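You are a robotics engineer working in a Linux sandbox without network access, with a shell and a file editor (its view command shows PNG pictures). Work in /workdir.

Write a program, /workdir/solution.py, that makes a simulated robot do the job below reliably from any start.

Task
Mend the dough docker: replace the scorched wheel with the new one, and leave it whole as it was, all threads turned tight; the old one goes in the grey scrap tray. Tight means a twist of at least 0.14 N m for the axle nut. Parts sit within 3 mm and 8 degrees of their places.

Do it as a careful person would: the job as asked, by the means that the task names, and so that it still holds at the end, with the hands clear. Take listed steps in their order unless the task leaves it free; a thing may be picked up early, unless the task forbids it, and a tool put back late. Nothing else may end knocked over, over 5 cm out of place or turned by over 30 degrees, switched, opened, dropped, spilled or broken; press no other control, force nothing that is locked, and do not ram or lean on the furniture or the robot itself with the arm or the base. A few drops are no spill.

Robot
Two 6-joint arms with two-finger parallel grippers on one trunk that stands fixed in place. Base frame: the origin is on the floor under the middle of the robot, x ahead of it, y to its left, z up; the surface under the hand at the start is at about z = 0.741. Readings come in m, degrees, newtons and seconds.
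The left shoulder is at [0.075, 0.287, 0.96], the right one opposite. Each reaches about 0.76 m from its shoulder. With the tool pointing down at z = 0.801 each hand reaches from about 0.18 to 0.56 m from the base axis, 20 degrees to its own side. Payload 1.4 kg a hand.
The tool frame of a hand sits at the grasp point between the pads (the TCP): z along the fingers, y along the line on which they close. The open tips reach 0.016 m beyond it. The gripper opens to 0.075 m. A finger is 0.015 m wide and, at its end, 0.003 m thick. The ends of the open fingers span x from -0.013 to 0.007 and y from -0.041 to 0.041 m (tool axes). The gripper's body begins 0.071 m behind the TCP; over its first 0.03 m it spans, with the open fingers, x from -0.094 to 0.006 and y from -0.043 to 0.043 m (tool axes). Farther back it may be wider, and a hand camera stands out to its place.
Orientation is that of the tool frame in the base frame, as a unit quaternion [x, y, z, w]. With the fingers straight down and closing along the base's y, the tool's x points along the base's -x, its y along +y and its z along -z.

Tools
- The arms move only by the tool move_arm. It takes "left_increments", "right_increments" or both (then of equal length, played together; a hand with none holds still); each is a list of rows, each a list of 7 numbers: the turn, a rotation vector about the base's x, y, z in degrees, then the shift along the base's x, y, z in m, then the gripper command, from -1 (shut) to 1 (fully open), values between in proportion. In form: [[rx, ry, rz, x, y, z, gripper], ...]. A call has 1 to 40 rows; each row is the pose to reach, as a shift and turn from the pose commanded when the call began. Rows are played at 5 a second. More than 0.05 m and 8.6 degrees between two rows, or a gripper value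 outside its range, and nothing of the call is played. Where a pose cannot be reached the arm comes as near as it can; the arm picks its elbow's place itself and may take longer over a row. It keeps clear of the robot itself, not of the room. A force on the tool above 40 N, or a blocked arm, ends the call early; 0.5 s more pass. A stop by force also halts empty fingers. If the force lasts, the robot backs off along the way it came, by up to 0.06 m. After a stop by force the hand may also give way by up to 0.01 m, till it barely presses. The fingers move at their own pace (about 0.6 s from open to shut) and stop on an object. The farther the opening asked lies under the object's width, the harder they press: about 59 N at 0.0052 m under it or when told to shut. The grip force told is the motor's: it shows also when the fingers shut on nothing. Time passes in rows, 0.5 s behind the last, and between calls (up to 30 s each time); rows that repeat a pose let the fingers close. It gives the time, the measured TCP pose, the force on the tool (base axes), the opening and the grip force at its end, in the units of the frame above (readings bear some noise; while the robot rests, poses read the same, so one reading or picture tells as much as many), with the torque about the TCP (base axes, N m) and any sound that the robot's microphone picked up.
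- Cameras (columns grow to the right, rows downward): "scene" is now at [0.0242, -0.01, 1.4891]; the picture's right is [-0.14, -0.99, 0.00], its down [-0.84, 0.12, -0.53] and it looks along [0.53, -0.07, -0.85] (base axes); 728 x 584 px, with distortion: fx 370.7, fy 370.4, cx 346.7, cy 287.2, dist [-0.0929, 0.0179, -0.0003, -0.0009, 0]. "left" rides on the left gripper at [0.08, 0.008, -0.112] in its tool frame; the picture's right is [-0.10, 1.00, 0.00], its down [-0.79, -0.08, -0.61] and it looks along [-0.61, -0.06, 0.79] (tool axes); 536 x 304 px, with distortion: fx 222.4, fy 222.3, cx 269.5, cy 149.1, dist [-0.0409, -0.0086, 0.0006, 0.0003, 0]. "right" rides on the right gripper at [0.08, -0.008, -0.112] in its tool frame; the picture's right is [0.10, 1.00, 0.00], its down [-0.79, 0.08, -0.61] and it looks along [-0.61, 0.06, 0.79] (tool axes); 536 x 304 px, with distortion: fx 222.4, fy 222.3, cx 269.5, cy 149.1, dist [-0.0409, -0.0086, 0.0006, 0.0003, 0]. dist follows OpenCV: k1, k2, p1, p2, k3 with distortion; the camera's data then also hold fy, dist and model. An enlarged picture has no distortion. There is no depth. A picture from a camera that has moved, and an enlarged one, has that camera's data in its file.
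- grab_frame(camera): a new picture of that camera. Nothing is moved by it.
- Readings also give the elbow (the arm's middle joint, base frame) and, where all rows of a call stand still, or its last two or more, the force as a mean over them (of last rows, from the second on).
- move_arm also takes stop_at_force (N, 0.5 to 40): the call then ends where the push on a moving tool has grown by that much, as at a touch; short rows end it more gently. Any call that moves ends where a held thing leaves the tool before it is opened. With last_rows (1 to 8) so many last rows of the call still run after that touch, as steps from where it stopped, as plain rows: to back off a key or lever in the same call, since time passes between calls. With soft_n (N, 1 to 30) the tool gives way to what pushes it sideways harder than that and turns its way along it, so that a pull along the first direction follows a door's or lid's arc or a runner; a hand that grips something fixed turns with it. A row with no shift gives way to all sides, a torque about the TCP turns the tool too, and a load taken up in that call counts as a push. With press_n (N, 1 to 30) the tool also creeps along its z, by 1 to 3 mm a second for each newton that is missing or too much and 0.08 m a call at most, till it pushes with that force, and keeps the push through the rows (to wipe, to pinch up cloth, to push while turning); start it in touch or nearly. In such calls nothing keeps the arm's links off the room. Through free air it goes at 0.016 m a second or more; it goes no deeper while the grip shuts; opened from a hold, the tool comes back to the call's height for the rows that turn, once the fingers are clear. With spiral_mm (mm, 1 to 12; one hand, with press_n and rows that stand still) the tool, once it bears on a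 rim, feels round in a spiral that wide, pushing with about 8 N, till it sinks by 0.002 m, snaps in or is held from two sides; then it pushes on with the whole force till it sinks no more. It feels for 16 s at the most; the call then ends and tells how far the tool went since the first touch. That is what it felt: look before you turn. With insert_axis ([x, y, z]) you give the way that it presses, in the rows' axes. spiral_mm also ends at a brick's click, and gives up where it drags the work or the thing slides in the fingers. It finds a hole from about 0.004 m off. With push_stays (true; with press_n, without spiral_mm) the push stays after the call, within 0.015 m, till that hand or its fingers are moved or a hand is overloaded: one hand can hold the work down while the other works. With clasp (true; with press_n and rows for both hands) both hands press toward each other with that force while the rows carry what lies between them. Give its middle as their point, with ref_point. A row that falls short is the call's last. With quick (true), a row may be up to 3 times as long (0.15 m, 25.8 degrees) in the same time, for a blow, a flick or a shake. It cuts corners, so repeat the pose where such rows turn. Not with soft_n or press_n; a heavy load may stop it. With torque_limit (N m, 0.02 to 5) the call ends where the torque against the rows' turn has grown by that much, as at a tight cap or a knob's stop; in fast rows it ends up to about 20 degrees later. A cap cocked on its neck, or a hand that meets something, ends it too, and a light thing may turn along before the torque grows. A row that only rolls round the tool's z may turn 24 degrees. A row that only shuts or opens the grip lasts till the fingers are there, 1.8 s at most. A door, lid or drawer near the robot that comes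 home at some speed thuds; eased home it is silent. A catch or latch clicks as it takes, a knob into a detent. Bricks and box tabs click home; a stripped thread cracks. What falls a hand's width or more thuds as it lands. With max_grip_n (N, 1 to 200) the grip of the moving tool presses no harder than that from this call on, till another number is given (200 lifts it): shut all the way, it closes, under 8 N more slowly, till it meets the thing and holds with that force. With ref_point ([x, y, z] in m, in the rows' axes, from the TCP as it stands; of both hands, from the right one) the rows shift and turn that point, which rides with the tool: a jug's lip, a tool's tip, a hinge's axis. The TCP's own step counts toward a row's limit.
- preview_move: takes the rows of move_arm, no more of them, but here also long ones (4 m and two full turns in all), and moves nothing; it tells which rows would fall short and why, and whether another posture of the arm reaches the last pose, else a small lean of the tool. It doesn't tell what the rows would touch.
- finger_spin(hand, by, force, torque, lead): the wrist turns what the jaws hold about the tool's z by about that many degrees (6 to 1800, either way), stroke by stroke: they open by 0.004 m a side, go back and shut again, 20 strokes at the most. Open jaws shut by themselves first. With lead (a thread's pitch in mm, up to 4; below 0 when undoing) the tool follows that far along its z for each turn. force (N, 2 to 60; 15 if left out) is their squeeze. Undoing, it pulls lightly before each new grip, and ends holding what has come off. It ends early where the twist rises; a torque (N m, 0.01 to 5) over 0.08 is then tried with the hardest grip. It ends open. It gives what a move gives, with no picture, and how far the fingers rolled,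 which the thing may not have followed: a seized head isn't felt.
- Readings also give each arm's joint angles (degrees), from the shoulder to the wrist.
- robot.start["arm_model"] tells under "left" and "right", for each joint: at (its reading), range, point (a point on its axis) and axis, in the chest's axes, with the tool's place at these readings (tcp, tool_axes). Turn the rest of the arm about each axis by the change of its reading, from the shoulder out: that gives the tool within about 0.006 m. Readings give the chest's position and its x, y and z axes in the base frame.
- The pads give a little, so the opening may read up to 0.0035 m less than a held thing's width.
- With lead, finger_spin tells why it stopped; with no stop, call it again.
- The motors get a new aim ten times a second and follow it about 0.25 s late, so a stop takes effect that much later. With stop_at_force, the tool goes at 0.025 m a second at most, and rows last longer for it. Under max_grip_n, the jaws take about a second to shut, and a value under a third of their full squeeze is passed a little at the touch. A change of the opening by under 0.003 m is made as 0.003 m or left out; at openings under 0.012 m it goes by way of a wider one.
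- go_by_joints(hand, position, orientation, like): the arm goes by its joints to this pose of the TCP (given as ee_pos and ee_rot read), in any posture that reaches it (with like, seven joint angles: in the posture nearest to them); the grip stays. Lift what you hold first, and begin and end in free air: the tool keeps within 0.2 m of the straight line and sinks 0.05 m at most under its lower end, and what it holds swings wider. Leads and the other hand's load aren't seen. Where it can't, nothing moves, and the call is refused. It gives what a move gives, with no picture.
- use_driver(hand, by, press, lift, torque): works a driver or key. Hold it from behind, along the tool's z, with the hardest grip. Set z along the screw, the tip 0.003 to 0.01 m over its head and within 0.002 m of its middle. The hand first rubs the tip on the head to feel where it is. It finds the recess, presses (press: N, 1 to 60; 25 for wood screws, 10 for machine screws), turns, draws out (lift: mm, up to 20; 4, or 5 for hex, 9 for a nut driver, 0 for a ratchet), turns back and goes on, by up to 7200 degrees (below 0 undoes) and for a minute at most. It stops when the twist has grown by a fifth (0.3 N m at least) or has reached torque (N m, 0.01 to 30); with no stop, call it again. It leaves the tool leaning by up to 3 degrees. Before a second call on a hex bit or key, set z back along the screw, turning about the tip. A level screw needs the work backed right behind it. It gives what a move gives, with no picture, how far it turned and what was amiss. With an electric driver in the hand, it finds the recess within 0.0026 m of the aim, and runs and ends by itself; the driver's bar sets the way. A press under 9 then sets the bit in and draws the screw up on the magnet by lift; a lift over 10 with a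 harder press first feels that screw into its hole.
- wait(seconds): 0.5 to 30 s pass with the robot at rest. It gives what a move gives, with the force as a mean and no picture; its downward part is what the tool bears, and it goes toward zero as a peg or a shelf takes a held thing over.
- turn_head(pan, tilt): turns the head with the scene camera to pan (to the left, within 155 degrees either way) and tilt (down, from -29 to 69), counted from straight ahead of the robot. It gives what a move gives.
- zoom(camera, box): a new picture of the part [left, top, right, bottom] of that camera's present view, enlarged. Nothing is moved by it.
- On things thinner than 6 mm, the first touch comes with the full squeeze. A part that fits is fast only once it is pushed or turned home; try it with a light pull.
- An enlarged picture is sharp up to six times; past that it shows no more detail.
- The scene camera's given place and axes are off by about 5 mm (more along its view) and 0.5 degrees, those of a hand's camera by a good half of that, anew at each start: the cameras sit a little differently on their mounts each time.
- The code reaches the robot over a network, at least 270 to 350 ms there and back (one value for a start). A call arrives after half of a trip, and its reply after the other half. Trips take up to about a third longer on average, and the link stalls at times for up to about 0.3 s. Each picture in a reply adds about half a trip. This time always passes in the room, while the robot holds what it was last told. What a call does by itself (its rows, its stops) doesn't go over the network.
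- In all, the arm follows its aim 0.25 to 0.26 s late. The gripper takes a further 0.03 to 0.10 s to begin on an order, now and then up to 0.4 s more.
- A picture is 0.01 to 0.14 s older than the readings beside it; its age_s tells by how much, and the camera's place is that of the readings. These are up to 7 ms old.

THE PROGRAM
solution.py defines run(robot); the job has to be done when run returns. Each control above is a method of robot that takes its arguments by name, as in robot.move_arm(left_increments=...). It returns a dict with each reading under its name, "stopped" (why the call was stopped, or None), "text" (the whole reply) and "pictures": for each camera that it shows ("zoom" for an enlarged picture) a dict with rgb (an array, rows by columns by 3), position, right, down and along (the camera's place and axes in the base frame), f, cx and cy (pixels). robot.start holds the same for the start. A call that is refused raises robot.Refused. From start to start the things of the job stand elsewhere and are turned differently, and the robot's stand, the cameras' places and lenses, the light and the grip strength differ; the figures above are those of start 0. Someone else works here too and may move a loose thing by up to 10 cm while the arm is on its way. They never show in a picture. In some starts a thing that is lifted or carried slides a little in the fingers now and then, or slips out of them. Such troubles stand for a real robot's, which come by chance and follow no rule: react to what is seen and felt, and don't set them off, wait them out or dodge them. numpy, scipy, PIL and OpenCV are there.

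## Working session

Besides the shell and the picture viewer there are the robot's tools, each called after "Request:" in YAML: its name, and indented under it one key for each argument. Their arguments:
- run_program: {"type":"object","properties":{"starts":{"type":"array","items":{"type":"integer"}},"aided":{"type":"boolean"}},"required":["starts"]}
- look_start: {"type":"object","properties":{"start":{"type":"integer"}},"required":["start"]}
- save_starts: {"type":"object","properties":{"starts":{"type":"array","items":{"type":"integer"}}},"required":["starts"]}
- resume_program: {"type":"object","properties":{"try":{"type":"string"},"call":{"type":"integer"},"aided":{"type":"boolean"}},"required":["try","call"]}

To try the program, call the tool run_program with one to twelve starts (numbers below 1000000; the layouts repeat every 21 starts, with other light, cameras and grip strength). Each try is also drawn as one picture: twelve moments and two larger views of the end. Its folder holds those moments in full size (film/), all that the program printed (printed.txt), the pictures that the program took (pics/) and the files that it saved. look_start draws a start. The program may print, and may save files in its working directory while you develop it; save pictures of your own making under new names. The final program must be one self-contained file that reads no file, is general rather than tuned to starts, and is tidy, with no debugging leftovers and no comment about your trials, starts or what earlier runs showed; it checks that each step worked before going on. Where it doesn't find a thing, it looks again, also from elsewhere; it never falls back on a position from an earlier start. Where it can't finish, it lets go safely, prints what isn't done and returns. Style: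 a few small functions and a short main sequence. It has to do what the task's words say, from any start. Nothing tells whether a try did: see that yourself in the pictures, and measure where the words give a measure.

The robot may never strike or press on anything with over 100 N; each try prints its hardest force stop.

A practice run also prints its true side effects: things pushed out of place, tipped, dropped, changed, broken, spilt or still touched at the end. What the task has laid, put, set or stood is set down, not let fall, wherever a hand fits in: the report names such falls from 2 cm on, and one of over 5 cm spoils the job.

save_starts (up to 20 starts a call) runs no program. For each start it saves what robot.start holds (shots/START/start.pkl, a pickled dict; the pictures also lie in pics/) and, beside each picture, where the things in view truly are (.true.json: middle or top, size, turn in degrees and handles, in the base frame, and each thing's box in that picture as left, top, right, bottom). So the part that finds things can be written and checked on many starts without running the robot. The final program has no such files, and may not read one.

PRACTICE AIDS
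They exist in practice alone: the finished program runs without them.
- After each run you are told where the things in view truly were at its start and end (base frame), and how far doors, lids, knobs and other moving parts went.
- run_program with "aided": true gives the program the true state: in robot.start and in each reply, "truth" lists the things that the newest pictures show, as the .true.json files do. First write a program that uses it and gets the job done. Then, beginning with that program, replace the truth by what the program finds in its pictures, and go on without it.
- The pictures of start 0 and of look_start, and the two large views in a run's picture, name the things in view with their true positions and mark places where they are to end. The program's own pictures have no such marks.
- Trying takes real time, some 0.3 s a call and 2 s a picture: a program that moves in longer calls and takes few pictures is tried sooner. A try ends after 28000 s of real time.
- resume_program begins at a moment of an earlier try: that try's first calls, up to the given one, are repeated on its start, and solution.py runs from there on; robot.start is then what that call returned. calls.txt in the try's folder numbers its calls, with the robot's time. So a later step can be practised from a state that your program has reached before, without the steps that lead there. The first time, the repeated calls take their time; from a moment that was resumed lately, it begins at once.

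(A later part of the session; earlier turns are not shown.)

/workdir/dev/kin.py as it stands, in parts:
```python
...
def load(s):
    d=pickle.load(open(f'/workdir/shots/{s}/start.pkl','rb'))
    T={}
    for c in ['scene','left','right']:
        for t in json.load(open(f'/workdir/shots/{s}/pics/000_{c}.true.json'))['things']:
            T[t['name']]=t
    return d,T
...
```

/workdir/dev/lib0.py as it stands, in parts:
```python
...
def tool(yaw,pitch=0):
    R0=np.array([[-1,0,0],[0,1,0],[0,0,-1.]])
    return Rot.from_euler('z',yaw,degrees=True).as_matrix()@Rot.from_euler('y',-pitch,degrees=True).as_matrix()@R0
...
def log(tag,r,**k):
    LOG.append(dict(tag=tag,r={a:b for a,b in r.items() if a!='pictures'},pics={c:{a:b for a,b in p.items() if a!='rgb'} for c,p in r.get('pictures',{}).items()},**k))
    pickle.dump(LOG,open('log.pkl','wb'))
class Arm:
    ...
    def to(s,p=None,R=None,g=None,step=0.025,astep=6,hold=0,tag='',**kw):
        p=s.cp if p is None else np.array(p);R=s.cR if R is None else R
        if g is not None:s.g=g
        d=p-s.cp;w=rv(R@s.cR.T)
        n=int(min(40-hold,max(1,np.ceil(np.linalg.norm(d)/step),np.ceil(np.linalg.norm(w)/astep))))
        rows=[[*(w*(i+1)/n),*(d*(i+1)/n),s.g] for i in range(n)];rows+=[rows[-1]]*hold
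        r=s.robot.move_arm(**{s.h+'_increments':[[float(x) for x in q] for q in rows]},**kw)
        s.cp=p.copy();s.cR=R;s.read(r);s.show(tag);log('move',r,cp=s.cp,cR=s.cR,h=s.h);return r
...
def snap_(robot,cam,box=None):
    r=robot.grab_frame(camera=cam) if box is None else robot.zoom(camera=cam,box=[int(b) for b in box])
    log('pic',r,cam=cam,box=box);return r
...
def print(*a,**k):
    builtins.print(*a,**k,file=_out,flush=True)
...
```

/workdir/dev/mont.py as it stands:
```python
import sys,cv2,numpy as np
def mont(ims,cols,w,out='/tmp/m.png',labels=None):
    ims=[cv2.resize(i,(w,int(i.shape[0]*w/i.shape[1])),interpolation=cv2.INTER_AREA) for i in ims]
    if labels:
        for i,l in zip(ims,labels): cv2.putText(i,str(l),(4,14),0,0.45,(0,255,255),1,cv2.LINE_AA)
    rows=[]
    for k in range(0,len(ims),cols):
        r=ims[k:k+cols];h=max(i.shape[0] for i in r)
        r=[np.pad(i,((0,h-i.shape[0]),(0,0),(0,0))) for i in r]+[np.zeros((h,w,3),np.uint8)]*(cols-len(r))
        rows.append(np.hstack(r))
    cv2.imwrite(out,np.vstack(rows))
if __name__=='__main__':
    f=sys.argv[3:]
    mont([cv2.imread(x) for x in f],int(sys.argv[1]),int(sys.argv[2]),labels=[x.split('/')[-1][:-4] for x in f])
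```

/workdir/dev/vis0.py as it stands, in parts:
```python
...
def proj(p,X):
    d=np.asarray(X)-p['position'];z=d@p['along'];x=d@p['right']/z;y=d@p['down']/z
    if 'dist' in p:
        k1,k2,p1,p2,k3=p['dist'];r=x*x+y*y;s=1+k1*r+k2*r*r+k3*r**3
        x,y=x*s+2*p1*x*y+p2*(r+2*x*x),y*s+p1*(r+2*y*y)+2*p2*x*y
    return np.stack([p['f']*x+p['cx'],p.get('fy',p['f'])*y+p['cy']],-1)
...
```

```bash
cd /workdir; python3 - <<'E'
import json
for c in ['scene','left','right']:
    for t in json.load(open(f'/workdir/shots/17/pics/000_{c}.true.json'))['things']:
        if 'wheel' not in t['name']: print(c,t)
E
cd dev; python3 mont.py 2 728 ../shots/17/pics/000_scene.png ../shots/5/pics/000_scene.png
```

```text
scene {'name': 'spacer', 'centre': [0.539, 0.232, 0.781], 'size': [0.025, 0.025, 0.012], 'yaw': -78.0, 'tilt': 0, 'foot_top_z': [0.775, 0.787]}
scene {'name': 'spacer', 'centre': [0.539, 0.232, 0.805], 'size': [0.025, 0.025, 0.012], 'yaw': -78.0, 'tilt': 0, 'foot_top_z': [0.799, 0.811]}
scene {'name': 'spacer', 'centre': [0.539, 0.232, 0.829], 'size': [0.025, 0.025, 0.012], 'yaw': -78.0, 'tilt': 0, 'foot_top_z': [0.823, 0.835]}
scene {'name': 'spacer', 'centre': [0.539, 0.232, 0.853], 'size': [0.025, 0.025, 0.012], 'yaw': -78.0, 'tilt': 0, 'foot_top_z': [0.847, 0.859]}
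scene {'name': 'spacer', 'centre': [0.539, 0.232, 0.877], 'size': [0.025, 0.025, 0.012], 'yaw': -78.0, 'tilt': 0, 'foot_top_z': [0.871, 0.883]}
scene {'name': 'axle nut', 'centre': [0.539, 0.232, 0.907], 'size': [0.032, 0.032, 0.018], 'yaw': 107.0, 'tilt': 0, 'foot_top_z': [0.898, 0.916], 'box': [350, 238, 363, 252]}
scene {'name': 'grey scrap tray', 'top': [0.708, 0.074, 0.747], 'size': [0.132, 0.092], 'yaw': -81.0}
scene {'name': 'docker frame', 'centre': [0.558, 0.143, 0.833], 'size': [0.209, 0.026, 0.156], 'yaw': -78.0, 'tilt': 0, 'foot_top_z': [0.755, 0.911], 'box': [355, 244, 435, 291]}
left {'name': 'spacer', 'centre': [0.539, 0.232, 0.781], 'size': [0.025, 0.025, 0.012], 'yaw': -78.0, 'tilt': 0, 'foot_top_z': [0.775, 0.787]}
left {'name': 'spacer', 'centre': [0.539, 0.232, 0.805], 'size': [0.025, 0.025, 0.012], 'yaw': -78.0, 'tilt': 0, 'foot_top_z': [0.799, 0.811]}
left {'name': 'spacer', 'centre': [0.539, 0.232, 0.829], 'size': [0.025, 0.025, 0.012], 'yaw': -78.0, 'tilt': 0, 'foot_top_z': [0.823, 0.835]}
left {'name': 'spacer', 'centre': [0.539, 0.232, 0.853], 'size': [0.025, 0.025, 0.012], 'yaw': -78.0, 'tilt': 0, 'foot_top_z': [0.847, 0.859]}
left {'name': 'spacer', 'centre': [0.539, 0.232, 0.877], 'size': [0.025, 0.025, 0.012], 'yaw': -78.0, 'tilt': 0, 'foot_top_z': [0.871, 0.883]}
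left {'name': 'axle nut', 'centre': [0.539, 0.232, 0.907], 'size': [0.032, 0.032, 0.018], 'yaw': 107.0, 'tilt': 0, 'foot_top_z': [0.898, 0.916], 'box': [213, 200, 232, 216]}
left {'name': 'grey scrap tray', 'top': [0.708, 0.074, 0.747], 'size': [0.132, 0.092], 'yaw': -81.0}
left {'name': 'docker frame', 'centre': [0.558, 0.143, 0.833], 'size': [0.209, 0.026, 0.156], 'yaw': -78.0, 'tilt': 0, 'foot_top_z': [0.755, 0.911]}
right {'name': 'spacer', 'centre': [0.539, 0.232, 0.781], 'size': [0.025, 0.025, 0.012], 'yaw': -78.0, 'tilt': 0, 'foot_top_z': [0.775, 0.787], 'box': [557, 185, 568, 198]}
right {'name': 'spacer', 'centre': [0.539, 0.232, 0.805], 'size': [0.025, 0.025, 0.012], 'yaw': -78.0, 'tilt': 0, 'foot_top_z': [0.799, 0.811], 'box': [564, 195, 575, 208]}
right {'name': 'spacer', 'centre': [0.539, 0.232, 0.829], 'size': [0.025, 0.025, 0.012], 'yaw': -78.0, 'tilt': 0, 'foot_top_z': [0.823, 0.835], 'box': [570, 203, 578, 218]}
right {'name': 'spacer', 'centre': [0.539, 0.232, 0.853], 'size': [0.025, 0.025, 0.012], 'yaw': -78.0, 'tilt': 0, 'foot_top_z': [0.847, 0.859], 'box': [572, 211, 575, 228]}
right {'name': 'spacer', 'centre': [0.539, 0.232, 0.877], 'size': [0.025, 0.025, 0.012], 'yaw': -78.0, 'tilt': 0, 'foot_top_z': [0.871, 0.883], 'box': [555, 215, 573, 236]}
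right {'name': 'axle nut', 'centre': [0.539, 0.232, 0.907], 'size': [0.032, 0.032, 0.018], 'yaw': 107.0, 'tilt': 0, 'foot_top_z': [0.898, 0.916], 'box': [473, 203, 554, 244]}
right {'name': 'grey scrap tray', 'top': [0.708, 0.074, 0.747], 'size': [0.132, 0.092], 'yaw': -81.0}
right {'name': 'docker frame', 'centre': [0.558, 0.143, 0.833], 'size': [0.209, 0.026, 0.156], 'yaw': -78.0, 'tilt': 0, 'foot_top_z': [0.755, 0.911], 'box': [482, 172, 562, 276]}
```

View /tmp/m.png

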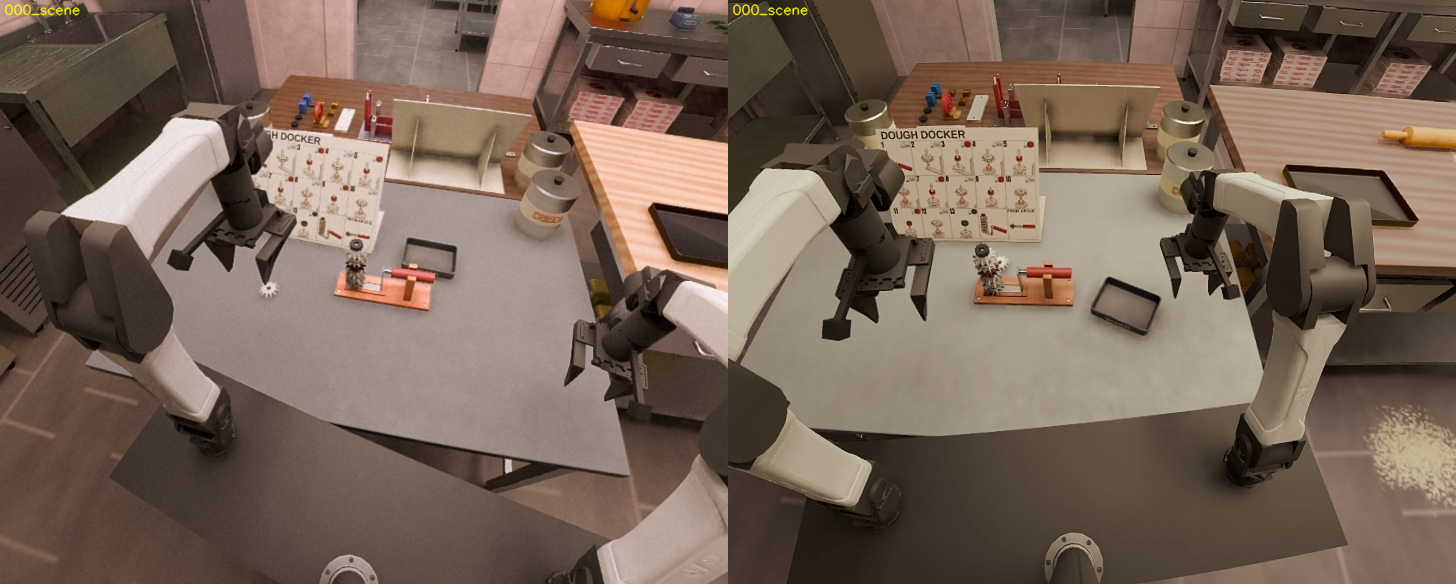

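```bash
cd /workdir/dev; cat > e5.py <<'E'
def box(pic,x0,x1,y0,y1):
    uv=proj(pic,np.array([[x,y,z] for x in(x0,x1) for y in(y0,y1) for z in(.74,)]));H,W=pic['rgb'].shape[:2]
    return [max(0,uv[:,0].min()),max(0,uv[:,1].min()),min(W,uv[:,0].max()),min(H,uv[:,1].max())]
def run(robot):
    L=Arm(robot,'left');R=Arm(robot,'right')
    for a,s in((L,1),(R,-1)):
        a.to([a.p[0],a.p[1],1.0],g=1)
        a.to([.27,.48*s,1.0],tool(40*s,10),step=.04,astep=8)
    r=robot.turn_head(pan=0,tilt=58);log('head',r)
    pic=snap_(robot,'scene')['pictures']['scene']
    snap_(robot,'scene',box(pic,.2,.8,.02,.52));snap_(robot,'scene',box(pic,.2,.8,-.42,.1))
    snap_(robot,'left',[180,80,360,182]);snap_(robot,'right',[180,80,360,182])
E
cat vis0.py lib0.py e5.py > ../solution.py
```

```text
(no output)
```

Request:
run_program:
  starts: [0,2,3,4,5,6,7,8,9,10]
  aided: true

```text
start 0: the program ran to its end; ended at 13 s after 10 calls; force stops 0; side effects: none; picture: runs/009_start0/film.png
truly, at the start (base frame, m): spiked wheel middle [0.496, 0.028, 0.767], turned -92.0 degrees; spiked wheel middle [0.496, 0.028, 0.791], turned -92.0 degrees; spiked wheel middle [0.496, 0.028, 0.814], turned -92.0 degrees; new wheel middle [0.469, 0.225, 0.747], turned 34.0 degrees; spiked wheel middle [0.496, 0.028, 0.862], turned -92.0 degrees; spiked wheel middle [0.496, 0.028, 0.886], turned -92.0 degrees; axle nut middle [0.496, 0.028, 0.905], turned -106.0 degrees; scorched wheel middle [0.496, 0.028, 0.838], turned -92.0 degrees; grey scrap tray top [0.378, -0.296, 0.745], turned -96.0 degrees; docker frame middle [0.493, -0.063, 0.831], turned -92.0 degrees; scrap tray middle [0.378, -0.296, 0.756], turned -96.0 degrees
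truly, at the end (base frame, m): spiked wheel middle [0.496, 0.028, 0.767], turned -92.0 degrees; spacer middle [0.496, 0.028, 0.779], turned -92.0 degrees; spiked wheel middle [0.496, 0.028, 0.791], turned -92.0 degrees; spiked wheel middle [0.496, 0.028, 0.814], turned -92.0 degrees; new wheel middle [0.469, 0.225, 0.747], turned 34.0 degrees; spiked wheel middle [0.496, 0.028, 0.862], turned -92.0 degrees; spiked wheel middle [0.496, 0.028, 0.886], turned -92.0 degrees; axle nut middle [0.496, 0.028, 0.905], turned -106.0 degrees; scorched wheel middle [0.496, 0.028, 0.838], turned -92.0 degrees; grey scrap tray top [0.378, -0.296, 0.745], turned -96.0 degrees; scrap tray middle [0.378, -0.296, 0.756], turned -96.0 degrees

start 2: the program ran to its end; ended at 12 s after 10 calls; force stops 0; side effects: none; picture: runs/009_start2/film.png
truly, at the start (base frame, m): spiked wheel middle [0.505, 0.076, 0.771], turned -100.0 degrees; spacer middle [0.505, 0.076, 0.783], turned -100.0 degrees; spiked wheel middle [0.505, 0.076, 0.795], turned -100.0 degrees; spacer middle [0.505, 0.076, 0.807], turned -100.0 degrees; spiked wheel middle [0.505, 0.076, 0.818], turned -100.0 degrees; spacer middle [0.505, 0.076, 0.83], turned -100.0 degrees; new wheel middle [0.452, 0.359, 0.751], turned -28.0 degrees; spacer middle [0.505, 0.076, 0.854], turned -100.0 degrees; spiked wheel middle [0.505, 0.076, 0.866], turned -100.0 degrees; spacer middle [0.505, 0.076, 0.878], turned -100.0 degrees; spiked wheel middle [0.505, 0.076, 0.89], turned -100.0 degrees; axle nut middle [0.505, 0.076, 0.91], turned -144.0 degrees; scorched wheel middle [0.505, 0.076, 0.842], turned -100.0 degrees; grey scrap tray top [0.477, -0.29, 0.749], turned -82.0 degrees; scrap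 tray middle [0.477, -0.29, 0.76], turned -82.0 degrees; docker frame middle [0.489, -0.013, 0.835], turned -100.0 degrees
truly, at the end (base frame, m): spiked wheel middle [0.505, 0.076, 0.771], turned -100.0 degrees; spiked wheel middle [0.505, 0.076, 0.795], turned -100.0 degrees; spiked wheel middle [0.505, 0.076, 0.818], turned -100.0 degrees; new wheel middle [0.452, 0.359, 0.751], turned -28.0 degrees; spiked wheel middle [0.505, 0.076, 0.866], turned -100.0 degrees; spiked wheel middle [0.505, 0.076, 0.89], turned -100.0 degrees; axle nut middle [0.505, 0.076, 0.91], turned -144.0 degrees; scorched wheel middle [0.505, 0.076, 0.842], turned -100.0 degrees; grey scrap tray top [0.477, -0.29, 0.749], turned -82.0 degrees; scrap tray middle [0.477, -0.29, 0.76], turned -82.0 degrees

start 3: the program ran to its end; ended at 12 s after 10 calls; force stops 0; side effects: none; picture: runs/009_start3/film.png
truly, at the start (base frame, m): spiked wheel middle [0.503, 0.106, 0.759], turned -82.0 degrees; spiked wheel middle [0.503, 0.106, 0.783], turned -82.0 degrees; spiked wheel middle [0.503, 0.106, 0.806], turned -82.0 degrees; new wheel middle [0.36, 0.224, 0.739], turned 109.0 degrees; spiked wheel middle [0.503, 0.106, 0.854], turned -82.0 degrees; spiked wheel middle [0.503, 0.106, 0.878], turned -82.0 degrees; axle nut middle [0.503, 0.106, 0.898], turned 88.0 degrees; scorched wheel middle [0.503, 0.106, 0.83], turned -82.0 degrees; grey scrap tray top [0.432, -0.24, 0.737], turned -55.0 degrees; docker frame middle [0.515, 0.016, 0.823], turned -82.0 degrees; scrap tray middle [0.432, -0.24, 0.748], turned -55.0 degrees
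truly, at the end (base frame, m): spiked wheel middle [0.503, 0.106, 0.759], turned -82.0 degrees; spiked wheel middle [0.503, 0.106, 0.783], turned -82.0 degrees; spiked wheel middle [0.503, 0.106, 0.806], turned -82.0 degrees; new wheel middle [0.36, 0.224, 0.739], turned 109.0 degrees; spiked wheel middle [0.503, 0.106, 0.854], turned -82.0 degrees; spiked wheel middle [0.503, 0.106, 0.878], turned -82.0 degrees; axle nut middle [0.503, 0.106, 0.898], turned 88.0 degrees; scorched wheel middle [0.503, 0.106, 0.83], turned -82.0 degrees; grey scrap tray top [0.432, -0.24, 0.737], turned -55.0 degrees; scrap tray middle [0.432, -0.24, 0.748], turned -55.0 degrees

start 4: the program ran to its end; ended at 12 s after 10 calls; force stops 0; side effects: none; picture: runs/009_start4/film.png
truly, at the start (base frame, m): spiked wheel middle [0.476, 0.077, 0.762], turned -90.0 degrees; spiked wheel middle [0.476, 0.077, 0.786], turned -90.0 degrees; spiked wheel middle [0.476, 0.077, 0.809], turned -90.0 degrees; new wheel middle [0.445, 0.319, 0.742], turned 83.0 degrees; spiked wheel middle [0.476, 0.077, 0.857], turned -90.0 degrees; spiked wheel middle [0.476, 0.077, 0.881], turned -90.0 degrees; axle nut middle [0.476, 0.077, 0.9], turned 145.0 degrees; scorched wheel middle [0.476, 0.077, 0.833], turned -90.0 degrees; grey scrap tray top [0.407, -0.231, 0.74], turned -62.0 degrees; docker frame middle [0.476, -0.014, 0.826], turned -90.0 degrees; scrap tray middle [0.407, -0.231, 0.751], turned -62.0 degrees; docker leaflet middle [0.691, 0.116, 0.869], turned -70.0 degrees
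truly, at the end (base frame, m): spiked wheel middle [0.476, 0.077, 0.762], turned -90.0 degrees; spiked wheel middle [0.476, 0.077, 0.786], turned -90.0 degrees; spiked wheel middle [0.476, 0.077, 0.809], turned -90.0 degrees; new wheel middle [0.445, 0.319, 0.742], turned 83.0 degrees; spiked wheel middle [0.476, 0.077, 0.857], turned -90.0 degrees; spiked wheel middle [0.476, 0.077, 0.881], turned -90.0 degrees; axle nut middle [0.476, 0.077, 0.9], turned 145.0 degrees; scorched wheel middle [0.476, 0.077, 0.833], turned -90.0 degrees; grey scrap tray top [0.407, -0.231, 0.74], turned -62.0 degrees; scrap tray middle [0.407, -0.231, 0.751], turned -62.0 degrees

start 5: the program ran to its end; ended at 11 s after 10 calls; force stops 0; side effects: none; picture: runs/009_start5/film.png
truly, at the start (base frame, m): spiked wheel middle [0.535, 0.144, 0.765], turned -97.0 degrees; spacer middle [0.535, 0.144, 0.777], turned -97.0 degrees; spiked wheel middle [0.535, 0.144, 0.789], turned -97.0 degrees; spacer middle [0.535, 0.144, 0.801], turned -97.0 degrees; spiked wheel middle [0.535, 0.144, 0.813], turned -97.0 degrees; spacer middle [0.535, 0.144, 0.825], turned -97.0 degrees; new wheel middle [0.621, 0.134, 0.745], turned -121.0 degrees; spacer middle [0.535, 0.144, 0.849], turned -97.0 degrees; spiked wheel middle [0.535, 0.144, 0.86], turned -97.0 degrees; spacer middle [0.535, 0.144, 0.872], turned -97.0 degrees; spiked wheel middle [0.535, 0.144, 0.884], turned -97.0 degrees; axle nut middle [0.535, 0.144, 0.902], turned -97.0 degrees; scorched wheel middle [0.535, 0.144, 0.837], turned -97.0 degrees; grey scrap tray top [0.453, -0.179, 0.743], turned -122.0 degrees; scrap tray middle [0.453, -0.179, 0.754], turned -122.0 degrees; docker frame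 middle [0.524, 0.054, 0.829], turned -97.0 degrees
truly, at the end (base frame, m): spiked wheel middle [0.535, 0.144, 0.765], turned -97.0 degrees; spiked wheel middle [0.535, 0.144, 0.789], turned -97.0 degrees; spiked wheel middle [0.535, 0.144, 0.813], turned -97.0 degrees; new wheel middle [0.621, 0.134, 0.745], turned -121.0 degrees; spiked wheel middle [0.535, 0.144, 0.86], turned -97.0 degrees; spiked wheel middle [0.535, 0.144, 0.884], turned -97.0 degrees; axle nut middle [0.535, 0.144, 0.902], turned -97.0 degrees; scorched wheel middle [0.535, 0.144, 0.837], turned -97.0 degrees; grey scrap tray top [0.453, -0.179, 0.743], turned -122.0 degrees; scrap tray middle [0.453, -0.179, 0.754], turned -122.0 degrees

start 6: the program ran to its end; ended at 12 s after 10 calls; force stops 0; side effects: none; picture: runs/009_start6/film.png
truly, at the start (base frame, m): spiked wheel middle [0.495, 0.125, 0.769], turned -92.0 degrees; spacer middle [0.495, 0.125, 0.781], turned -92.0 degrees; spiked wheel middle [0.495, 0.125, 0.793], turned -92.0 degrees; spacer middle [0.495, 0.125, 0.805], turned -92.0 degrees; spiked wheel middle [0.495, 0.125, 0.817], turned -92.0 degrees; spacer middle [0.495, 0.125, 0.828], turned -92.0 degrees; new wheel middle [0.394, 0.229, 0.749], turned -105.0 degrees; spacer middle [0.495, 0.125, 0.852], turned -92.0 degrees; spiked wheel middle [0.495, 0.125, 0.864], turned -92.0 degrees; spacer middle [0.495, 0.125, 0.876], turned -92.0 degrees; spiked wheel middle [0.495, 0.125, 0.888], turned -92.0 degrees; axle nut middle [0.495, 0.125, 0.907], turned -165.0 degrees; scorched wheel middle [0.495, 0.125, 0.84], turned -92.0 degrees; grey scrap tray top [0.504, -0.209, 0.747], turned -96.0 degrees; scrap tray middle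 [0.504, -0.209, 0.758], turned -96.0 degrees; docker frame middle [0.491, 0.035, 0.833], turned -92.0 degrees
truly, at the end (base frame, m): spiked wheel middle [0.495, 0.125, 0.769], turned -92.0 degrees; spiked wheel middle [0.495, 0.125, 0.793], turned -92.0 degrees; spiked wheel middle [0.495, 0.125, 0.817], turned -92.0 degrees; new wheel middle [0.394, 0.229, 0.749], turned -105.0 degrees; spiked wheel middle [0.495, 0.125, 0.864], turned -92.0 degrees; spiked wheel middle [0.495, 0.125, 0.888], turned -92.0 degrees; axle nut middle [0.495, 0.125, 0.907], turned -165.0 degrees; scorched wheel middle [0.495, 0.125, 0.84], turned -92.0 degrees; grey scrap tray top [0.504, -0.209, 0.747], turned -96.0 degrees; scrap tray middle [0.504, -0.209, 0.758], turned -96.0 degrees

start 7: the program ran to its end; ended at 11 s after 10 calls; force stops 0; side effects: none; picture: runs/009_start7/film.png
truly, at the start (base frame, m): spiked wheel middle [0.456, 0.136, 0.764], turned -79.0 degrees; spacer middle [0.456, 0.136, 0.776], turned -79.0 degrees; spiked wheel middle [0.456, 0.136, 0.788], turned -79.0 degrees; spacer middle [0.456, 0.136, 0.8], turned -79.0 degrees; spiked wheel middle [0.456, 0.136, 0.812], turned -79.0 degrees; spacer middle [0.456, 0.136, 0.824], turned -79.0 degrees; new wheel middle [0.557, 0.09, 0.745], turned 123.0 degrees; spacer middle [0.456, 0.136, 0.848], turned -79.0 degrees; spiked wheel middle [0.456, 0.136, 0.86], turned -79.0 degrees; spacer middle [0.456, 0.136, 0.872], turned -79.0 degrees; spiked wheel middle [0.456, 0.136, 0.884], turned -79.0 degrees; axle nut middle [0.456, 0.136, 0.901], turned -79.0 degrees; scorched wheel middle [0.456, 0.136, 0.836], turned -79.0 degrees; grey scrap tray top [0.627, -0.084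, 0.743], turned -106.0 degrees; docker frame middle [0.473, 0.047, 0.828], turned -79.0 degrees; scrap tray middle [0.627, -0.084, 0.754], turned -106.0 degrees
truly, at the end (base frame, m): spiked wheel middle [0.456, 0.136, 0.764], turned -79.0 degrees; spiked wheel middle [0.456, 0.136, 0.788], turned -79.0 degrees; spiked wheel middle [0.456, 0.136, 0.812], turned -79.0 degrees; new wheel middle [0.557, 0.09, 0.745], turned 123.0 degrees; spiked wheel middle [0.456, 0.136, 0.86], turned -79.0 degrees; spiked wheel middle [0.456, 0.136, 0.884], turned -79.0 degrees; axle nut middle [0.456, 0.136, 0.901], turned -79.0 degrees; scorched wheel middle [0.456, 0.136, 0.836], turned -79.0 degrees; grey scrap tray top [0.627, -0.084, 0.743], turned -106.0 degrees

start 8: the program ran to its end; ended at 12 s after 10 calls; force stops 0; side effects: none; picture: runs/009_start8/film.png
truly, at the start (base frame, m): spiked wheel middle [0.442, 0.272, 0.773], turned -82.0 degrees; spacer middle [0.442, 0.272, 0.785], turned -82.0 degrees; spiked wheel middle [0.442, 0.272, 0.797], turned -82.0 degrees; spacer middle [0.442, 0.272, 0.809], turned -82.0 degrees; spiked wheel middle [0.442, 0.272, 0.821], turned -82.0 degrees; spacer middle [0.442, 0.272, 0.833], turned -82.0 degrees; new wheel middle [0.342, 0.093, 0.753], turned -69.0 degrees; spacer middle [0.442, 0.272, 0.856], turned -82.0 degrees; spiked wheel middle [0.442, 0.272, 0.868], turned -82.0 degrees; spacer middle [0.442, 0.272, 0.88], turned -82.0 degrees; spiked wheel middle [0.442, 0.272, 0.892], turned -82.0 degrees; axle nut middle [0.442, 0.272, 0.91], turned -82.0 degrees; scorched wheel middle [0.442, 0.272, 0.845], turned -82.0 degrees; grey scrap tray top [0.561, -0.059, 0.751],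 turned -92.0 degrees; docker frame middle [0.455, 0.182, 0.837], turned -82.0 degrees; scrap tray middle [0.561, -0.059, 0.762], turned -92.0 degrees
truly, at the end (base frame, m): spiked wheel middle [0.442, 0.272, 0.773], turned -82.0 degrees; spiked wheel middle [0.442, 0.272, 0.797], turned -82.0 degrees; spiked wheel middle [0.442, 0.272, 0.821], turned -82.0 degrees; new wheel middle [0.342, 0.093, 0.753], turned -69.0 degrees; spacer middle [0.442, 0.272, 0.856], turned -82.0 degrees; spiked wheel middle [0.442, 0.272, 0.868], turned -82.0 degrees; spacer middle [0.442, 0.272, 0.88], turned -82.0 degrees; spiked wheel middle [0.442, 0.272, 0.892], turned -82.0 degrees; axle nut middle [0.442, 0.272, 0.91], turned -82.0 degrees; scorched wheel middle [0.442, 0.272, 0.845], turned -82.0 degrees; grey scrap tray top [0.561, -0.059, 0.751], turned -92.0 degrees; docker frame middle [0.455, 0.182, 0.837], turned -82.0 degrees

start 9: the program ran to its end; ended at 12 s after 10 calls; force stops 0; side effects: none; picture: runs/009_start9/film.png
truly, at the start (base frame, m): spiked wheel middle [0.493, 0.117, 0.757], turned -84.0 degrees; spiked wheel middle [0.493, 0.117, 0.781], turned -84.0 degrees; spiked wheel middle [0.493, 0.117, 0.805], turned -84.0 degrees; new wheel middle [0.476, 0.375, 0.737], turned -143.0 degrees; spiked wheel middle [0.493, 0.117, 0.852], turned -84.0 degrees; spiked wheel middle [0.493, 0.117, 0.876], turned -84.0 degrees; axle nut middle [0.493, 0.117, 0.896], turned -22.0 degrees; scorched wheel middle [0.493, 0.117, 0.829], turned -84.0 degrees; grey scrap tray top [0.486, -0.209, 0.735], turned -109.0 degrees; docker frame middle [0.502, 0.027, 0.821], turned -84.0 degrees; scrap tray middle [0.486, -0.209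, 0.746], turned -109.0 degrees
truly, at the end (base frame, m): spiked wheel middle [0.493, 0.117, 0.757], turned -84.0 degrees; spiked wheel middle [0.493, 0.117, 0.781], turned -84.0 degrees; spiked wheel middle [0.493, 0.117, 0.805], turned -84.0 degrees; new wheel middle [0.476, 0.375, 0.737], turned -143.0 degrees; spiked wheel middle [0.493, 0.117, 0.852], turned -84.0 degrees; spiked wheel middle [0.493, 0.117, 0.876], turned -84.0 degrees; axle nut middle [0.493, 0.117, 0.896], turned -22.0 degrees; scorched wheel middle [0.493, 0.117, 0.829], turned -84.0 degrees; grey scrap tray top [0.486, -0.209, 0.735], turned -109.0 degrees; scrap tray middle [0.486, -0.209, 0.746], turned -109.0 degrees

start 10: the program ran to its end; ended at 11 s after 10 calls; force stops 0; side effects: none; picture: runs/009_start10/film.png
truly, at the start (base frame, m): spiked wheel middle [0.468, 0.119, 0.763], turned -86.0 degrees; spacer middle [0.468, 0.119, 0.775], turned -86.0 degrees; spiked wheel middle [0.468, 0.119, 0.787], turned -86.0 degrees; spacer middle [0.468, 0.119, 0.799], turned -86.0 degrees; spiked wheel middle [0.468, 0.119, 0.811], turned -86.0 degrees; spacer middle [0.468, 0.119, 0.823], turned -86.0 degrees; new wheel middle [0.586, 0.137, 0.743], turned 51.0 degrees; spacer middle [0.468, 0.119, 0.847], turned -86.0 degrees; spiked wheel middle [0.468, 0.119, 0.859], turned -86.0 degrees; spacer middle [0.468, 0.119, 0.871], turned -86.0 degrees; spiked wheel middle [0.468, 0.119, 0.883], turned -86.0 degrees; axle nut middle [0.468, 0.119, 0.901], turned -115.0 degrees; scorched wheel middle [0.468, 0.119, 0.835], turned -86.0 degrees; grey scrap tray top [0.62, -0.191, 0.741], turned -72.0 degrees; scrap tray middle [0.62, -0.191, 0.752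], turned -72.0 degrees; docker frame middle [0.475, 0.029, 0.827], turned -86.0 degrees
truly, at the end (base frame, m): spiked wheel middle [0.468, 0.119, 0.763], turned -86.0 degrees; spiked wheel middle [0.468, 0.119, 0.787], turned -86.0 degrees; spiked wheel middle [0.468, 0.119, 0.811], turned -86.0 degrees; new wheel middle [0.586, 0.137, 0.743], turned 51.0 degrees; spiked wheel middle [0.468, 0.119, 0.859], turned -86.0 degrees; spiked wheel middle [0.468, 0.119, 0.883], turned -86.0 degrees; axle nut middle [0.468, 0.119, 0.901], turned -115.0 degrees; scorched wheel middle [0.468, 0.119, 0.835], turned -86.0 degrees; grey scrap tray top [0.62, -0.191, 0.741], turned -72.0 degrees
```

Request:
run_program:
  starts: [11,14,15,16,17,18,19]
  aided: true

```text
start 11: the program ran to its end; ended at 12 s after 10 calls; force stops 0; side effects: none; picture: runs/010_start11/film.png
truly, at the start (base frame, m): spiked wheel middle [0.537, 0.246, 0.77], turned -86.0 degrees; spacer middle [0.537, 0.246, 0.782], turned -86.0 degrees; spiked wheel middle [0.537, 0.246, 0.794], turned -86.0 degrees; spacer middle [0.537, 0.246, 0.806], turned -86.0 degrees; spiked wheel middle [0.537, 0.246, 0.818], turned -86.0 degrees; spacer middle [0.537, 0.246, 0.83], turned -86.0 degrees; new wheel middle [0.386, 0.367, 0.75], turned 162.0 degrees; spacer middle [0.537, 0.246, 0.853], turned -86.0 degrees; spiked wheel middle [0.537, 0.246, 0.865], turned -86.0 degrees; spacer middle [0.537, 0.246, 0.877], turned -86.0 degrees; spiked wheel middle [0.537, 0.246, 0.889], turned -86.0 degrees; axle nut middle [0.537, 0.246, 0.908], turned -127.0 degrees; scorched wheel middle [0.537, 0.246, 0.841], turned -86.0 degrees; grey scrap tray top [0.463, -0.106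, 0.748], turned -94.0 degrees; scrap tray middle [0.463, -0.106, 0.759], turned -94.0 degrees; docker frame middle [0.543, 0.156, 0.834], turned -86.0 degrees
truly, at the end (base frame, m): spiked wheel middle [0.537, 0.246, 0.77], turned -86.0 degrees; spiked wheel middle [0.537, 0.246, 0.794], turned -86.0 degrees; spiked wheel middle [0.537, 0.246, 0.818], turned -86.0 degrees; new wheel middle [0.386, 0.367, 0.75], turned 162.0 degrees; spiked wheel middle [0.537, 0.246, 0.865], turned -86.0 degrees; spiked wheel middle [0.537, 0.246, 0.889], turned -86.0 degrees; axle nut middle [0.537, 0.246, 0.908], turned -127.0 degrees; scorched wheel middle [0.537, 0.246, 0.841], turned -86.0 degrees; grey scrap tray top [0.463, -0.106, 0.748], turned -94.0 degrees

start 14: the program ran to its end; ended at 12 s after 10 calls; force stops 0; side effects: none; picture: runs/010_start14/film.png
truly, at the start (base frame, m): spiked wheel middle [0.526, 0.089, 0.759], turned -99.0 degrees; spiked wheel middle [0.526, 0.089, 0.782], turned -99.0 degrees; spiked wheel middle [0.526, 0.089, 0.806], turned -99.0 degrees; new wheel middle [0.446, 0.072, 0.739], turned -144.0 degrees; spiked wheel middle [0.526, 0.089, 0.854], turned -99.0 degrees; spiked wheel middle [0.526, 0.089, 0.878], turned -99.0 degrees; axle nut middle [0.526, 0.089, 0.897], turned -157.0 degrees; scorched wheel middle [0.526, 0.089, 0.83], turned -99.0 degrees; grey scrap tray top [0.36, -0.224, 0.737], turned -87.0 degrees; scrap tray middle [0.36, -0.224, 0.748], turned -87.0 degrees; docker frame middle [0.511, 0.0, 0.823], turned -99.0 degrees
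truly, at the end (base frame, m): spiked wheel middle [0.526, 0.089, 0.759], turned -99.0 degrees; spiked wheel middle [0.526, 0.089, 0.782], turned -99.0 degrees; spiked wheel middle [0.526, 0.089, 0.806], turned -99.0 degrees; new wheel middle [0.446, 0.072, 0.739], turned -144.0 degrees; spiked wheel middle [0.526, 0.089, 0.854], turned -99.0 degrees; spiked wheel middle [0.526, 0.089, 0.878], turned -99.0 degrees; axle nut middle [0.526, 0.089, 0.897], turned -157.0 degrees; scorched wheel middle [0.526, 0.089, 0.83], turned -99.0 degrees; grey scrap tray top [0.36, -0.224, 0.737], turned -87.0 degrees; scrap tray middle [0.36, -0.224, 0.748], turned -87.0 degrees

start 15: the program ran to its end; ended at 11 s after 10 calls; force stops 0; side effects: none; picture: runs/010_start15/film.png
truly, at the start (base frame, m): spiked wheel middle [0.434, 0.311, 0.772], turned -77.0 degrees; spacer middle [0.434, 0.311, 0.784], turned -77.0 degrees; spiked wheel middle [0.434, 0.311, 0.796], turned -77.0 degrees; spacer middle [0.434, 0.311, 0.808], turned -77.0 degrees; spiked wheel middle [0.434, 0.311, 0.82], turned -77.0 degrees; spacer middle [0.434, 0.311, 0.832], turned -77.0 degrees; new wheel middle [0.453, 0.432, 0.752], turned 103.0 degrees; spiked wheel middle [0.434, 0.311, 0.868], turned -77.0 degrees; spiked wheel middle [0.434, 0.311, 0.892], turned -77.0 degrees; axle nut middle [0.434, 0.311, 0.909], turned -77.0 degrees; scorched wheel middle [0.434, 0.311, 0.844], turned -77.0 degrees; grey scrap tray top [0.478, -0.001, 0.75], turned -73.0 degrees; docker frame middle [0.455, 0.223, 0.836], turned -77.0 degrees; scrap tray middle [0.478, -0.001, 0.761], turned -73.0 degrees
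truly, at the end (base frame, m): spiked wheel middle [0.434, 0.311, 0.772], turned -77.0 degrees; spiked wheel middle [0.434, 0.311, 0.796], turned -77.0 degrees; spiked wheel middle [0.434, 0.311, 0.82], turned -77.0 degrees; new wheel middle [0.453, 0.432, 0.752], turned 103.0 degrees; spiked wheel middle [0.434, 0.311, 0.868], turned -77.0 degrees; spiked wheel middle [0.434, 0.311, 0.892], turned -77.0 degrees; axle nut middle [0.434, 0.311, 0.909], turned -77.0 degrees; scorched wheel middle [0.434, 0.311, 0.844], turned -77.0 degrees; grey scrap tray top [0.478, -0.001, 0.75], turned -73.0 degrees; docker frame middle [0.455, 0.223, 0.836], turned -77.0 degrees; docker leaflet middle [0.655, 0.438, 0.879], turned -67.0 degrees

start 16: the program ran to its end; ended at 10 s after 10 calls; force stops 0; side effects: none; picture: runs/010_start16/film.png
truly, at the start (base frame, m): spiked wheel middle [0.51, 0.171, 0.762], turned -93.0 degrees; spacer middle [0.51, 0.171, 0.774], turned -93.0 degrees; spiked wheel middle [0.51, 0.171, 0.786], turned -93.0 degrees; spacer middle [0.51, 0.171, 0.797], turned -93.0 degrees; spiked wheel middle [0.51, 0.171, 0.809], turned -93.0 degrees; spacer middle [0.51, 0.171, 0.821], turned -93.0 degrees; new wheel middle [0.554, 0.3, 0.742], turned -35.0 degrees; spacer middle [0.51, 0.171, 0.845], turned -93.0 degrees; spiked wheel middle [0.51, 0.171, 0.857], turned -93.0 degrees; spacer middle [0.51, 0.171, 0.869], turned -93.0 degrees; spiked wheel middle [0.51, 0.171, 0.881], turned -93.0 degrees; axle nut middle [0.51, 0.171, 0.899], turned 83.0 degrees; scorched wheel middle [0.51, 0.171, 0.833], turned -93.0 degrees; grey scrap tray top [0.429, -0.122, 0.74], turned -89.0 degrees; scrap tray middle [0.429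, -0.122, 0.751], turned -89.0 degrees; docker frame middle [0.505, 0.08, 0.826], turned -93.0 degrees
truly, at the end (base frame, m): spiked wheel middle [0.51, 0.171, 0.762], turned -93.0 degrees; spiked wheel middle [0.51, 0.171, 0.786], turned -93.0 degrees; spiked wheel middle [0.51, 0.171, 0.809], turned -93.0 degrees; new wheel middle [0.554, 0.3, 0.742], turned -35.0 degrees; spiked wheel middle [0.51, 0.171, 0.857], turned -93.0 degrees; spiked wheel middle [0.51, 0.171, 0.881], turned -93.0 degrees; axle nut middle [0.51, 0.171, 0.899], turned 83.0 degrees; scorched wheel middle [0.51, 0.171, 0.833], turned -93.0 degrees; grey scrap tray top [0.429, -0.122, 0.74], turned -89.0 degrees

start 17: the program ran to its end; ended at 11 s after 10 calls; force stops 0; side effects: none; picture: runs/010_start17/film.png
truly, at the start (base frame, m): spiked wheel middle [0.539, 0.232, 0.769], turned -78.0 degrees; spacer middle [0.539, 0.232, 0.781], turned -78.0 degrees; spiked wheel middle [0.539, 0.232, 0.793], turned -78.0 degrees; spacer middle [0.539, 0.232, 0.805], turned -78.0 degrees; spiked wheel middle [0.539, 0.232, 0.817], turned -78.0 degrees; spacer middle [0.539, 0.232, 0.829], turned -78.0 degrees; new wheel middle [0.438, 0.44, 0.749], turned 44.0 degrees; spacer middle [0.539, 0.232, 0.853], turned -78.0 degrees; spiked wheel middle [0.539, 0.232, 0.865], turned -78.0 degrees; spacer middle [0.539, 0.232, 0.877], turned -78.0 degrees; spiked wheel middle [0.539, 0.232, 0.889], turned -78.0 degrees; axle nut middle [0.539, 0.232, 0.907], turned 107.0 degrees; scorched wheel middle [0.539, 0.232, 0.841], turned -78.0 degrees; grey scrap tray top [0.708, 0.074, 0.747], turned -81.0 degrees; docker frame middle [0.558, 0.143, 0.833], turned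 -78.0 degrees
truly, at the end (base frame, m): spiked wheel middle [0.539, 0.232, 0.769], turned -78.0 degrees; spiked wheel middle [0.539, 0.232, 0.793], turned -78.0 degrees; spiked wheel middle [0.539, 0.232, 0.817], turned -78.0 degrees; new wheel middle [0.438, 0.44, 0.749], turned 44.0 degrees; spiked wheel middle [0.539, 0.232, 0.865], turned -78.0 degrees; spiked wheel middle [0.539, 0.232, 0.889], turned -78.0 degrees; axle nut middle [0.539, 0.232, 0.907], turned 107.0 degrees; scorched wheel middle [0.539, 0.232, 0.841], turned -78.0 degrees; grey scrap tray top [0.708, 0.074, 0.747], turned -81.0 degrees

start 18: the program ran to its end; ended at 11 s after 10 calls; force stops 0; side effects: none; picture: runs/010_start18/film.png
truly, at the start (base frame, m): spiked wheel middle [0.518, 0.175, 0.759], turned -82.0 degrees; spacer middle [0.518, 0.175, 0.771], turned -82.0 degrees; spiked wheel middle [0.518, 0.175, 0.783], turned -82.0 degrees; spacer middle [0.518, 0.175, 0.795], turned -82.0 degrees; spiked wheel middle [0.518, 0.175, 0.807], turned -82.0 degrees; spacer middle [0.518, 0.175, 0.819], turned -82.0 degrees; new wheel middle [0.576, 0.282, 0.739], turned 98.0 degrees; spacer middle [0.518, 0.175, 0.843], turned -82.0 degrees; spiked wheel middle [0.518, 0.175, 0.854], turned -82.0 degrees; spacer middle [0.518, 0.175, 0.866], turned -82.0 degrees; spiked wheel middle [0.518, 0.175, 0.878], turned -82.0 degrees; axle nut middle [0.518, 0.175, 0.896], turned -82.0 degrees; scorched wheel middle [0.518, 0.175, 0.831], turned -82.0 degrees; grey scrap tray top [0.488, -0.166, 0.737], turned -89.0 degrees; scrap tray middle [0.488, -0.166, 0.748], turned -89.0 degrees; docker frame middle [0.531, 0.085, 0.823], turned -82.0 degrees
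truly, at the end (base frame, m): spiked wheel middle [0.518, 0.175, 0.759], turned -82.0 degrees; spiked wheel middle [0.518, 0.175, 0.783], turned -82.0 degrees; spiked wheel middle [0.518, 0.175, 0.807], turned -82.0 degrees; new wheel middle [0.576, 0.282, 0.739], turned 98.0 degrees; spiked wheel middle [0.518, 0.175, 0.854], turned -82.0 degrees; spiked wheel middle [0.518, 0.175, 0.878], turned -82.0 degrees; axle nut middle [0.518, 0.175, 0.896], turned -82.0 degrees; scorched wheel middle [0.518, 0.175, 0.831], turned -82.0 degrees; grey scrap tray top [0.488, -0.166, 0.737], turned -89.0 degrees

start 19: the program ran to its end; ended at 11 s after 10 calls; force stops 0; side effects: none; picture: runs/010_start19/film.png
truly, at the start (base frame, m): spiked wheel middle [0.442, 0.251, 0.768], turned -82.0 degrees; spacer middle [0.442, 0.251, 0.78], turned -82.0 degrees; spiked wheel middle [0.442, 0.251, 0.792], turned -82.0 degrees; spacer middle [0.442, 0.251, 0.804], turned -82.0 degrees; spiked wheel middle [0.442, 0.251, 0.816], turned -82.0 degrees; spacer middle [0.442, 0.251, 0.828], turned -82.0 degrees; new wheel middle [0.263, 0.268, 0.748], turned 133.0 degrees; spacer middle [0.442, 0.251, 0.851], turned -82.0 degrees; spiked wheel middle [0.442, 0.251, 0.863], turned -82.0 degrees; spacer middle [0.442, 0.251, 0.875], turned -82.0 degrees; spiked wheel middle [0.442, 0.251, 0.887], turned -82.0 degrees; axle nut middle [0.442, 0.251, 0.905], turned 20.0 degrees; scorched wheel middle [0.442, 0.251, 0.839], turned -82.0 degrees; grey scrap tray top [0.561, -0.075, 0.746], turned -79.0 degrees; scrap tray middle [0.561, -0.075, 0.757], turned -79.0 degrees; docker frame middle [0.454, 0.161, 0.832], turned -82.0 degrees
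truly, at the end (base frame, m): spiked wheel middle [0.442, 0.251, 0.768], turned -82.0 degrees; spiked wheel middle [0.442, 0.251, 0.792], turned -82.0 degrees; spiked wheel middle [0.442, 0.251, 0.816], turned -82.0 degrees; new wheel middle [0.263, 0.268, 0.748], turned 133.0 degrees; spiked wheel middle [0.442, 0.251, 0.863], turned -82.0 degrees; spiked wheel middle [0.442, 0.251, 0.887], turned -82.0 degrees; axle nut middle [0.442, 0.251, 0.905], turned 20.0 degrees; scorched wheel middle [0.442, 0.251, 0.839], turned -82.0 degrees; grey scrap tray top [0.561, -0.075, 0.746], turned -79.0 degrees; docker frame middle [0.454, 0.161, 0.832], turned -82.0 degrees
```

```bash
cd /workdir/dev; ls ../runs/009_start0/pics | grep png | tr '\n' ' '; python3 mont.py 3 640 ../runs/009_start5/pics/*scene.png ../runs/009_start5/pics/*zoom.png
```

```text
000_left.png 000_right.png 000_scene.png 007_scene.png 008_zoom.png 009_zoom.png 010_zoom.png 011_zoom.png 
```

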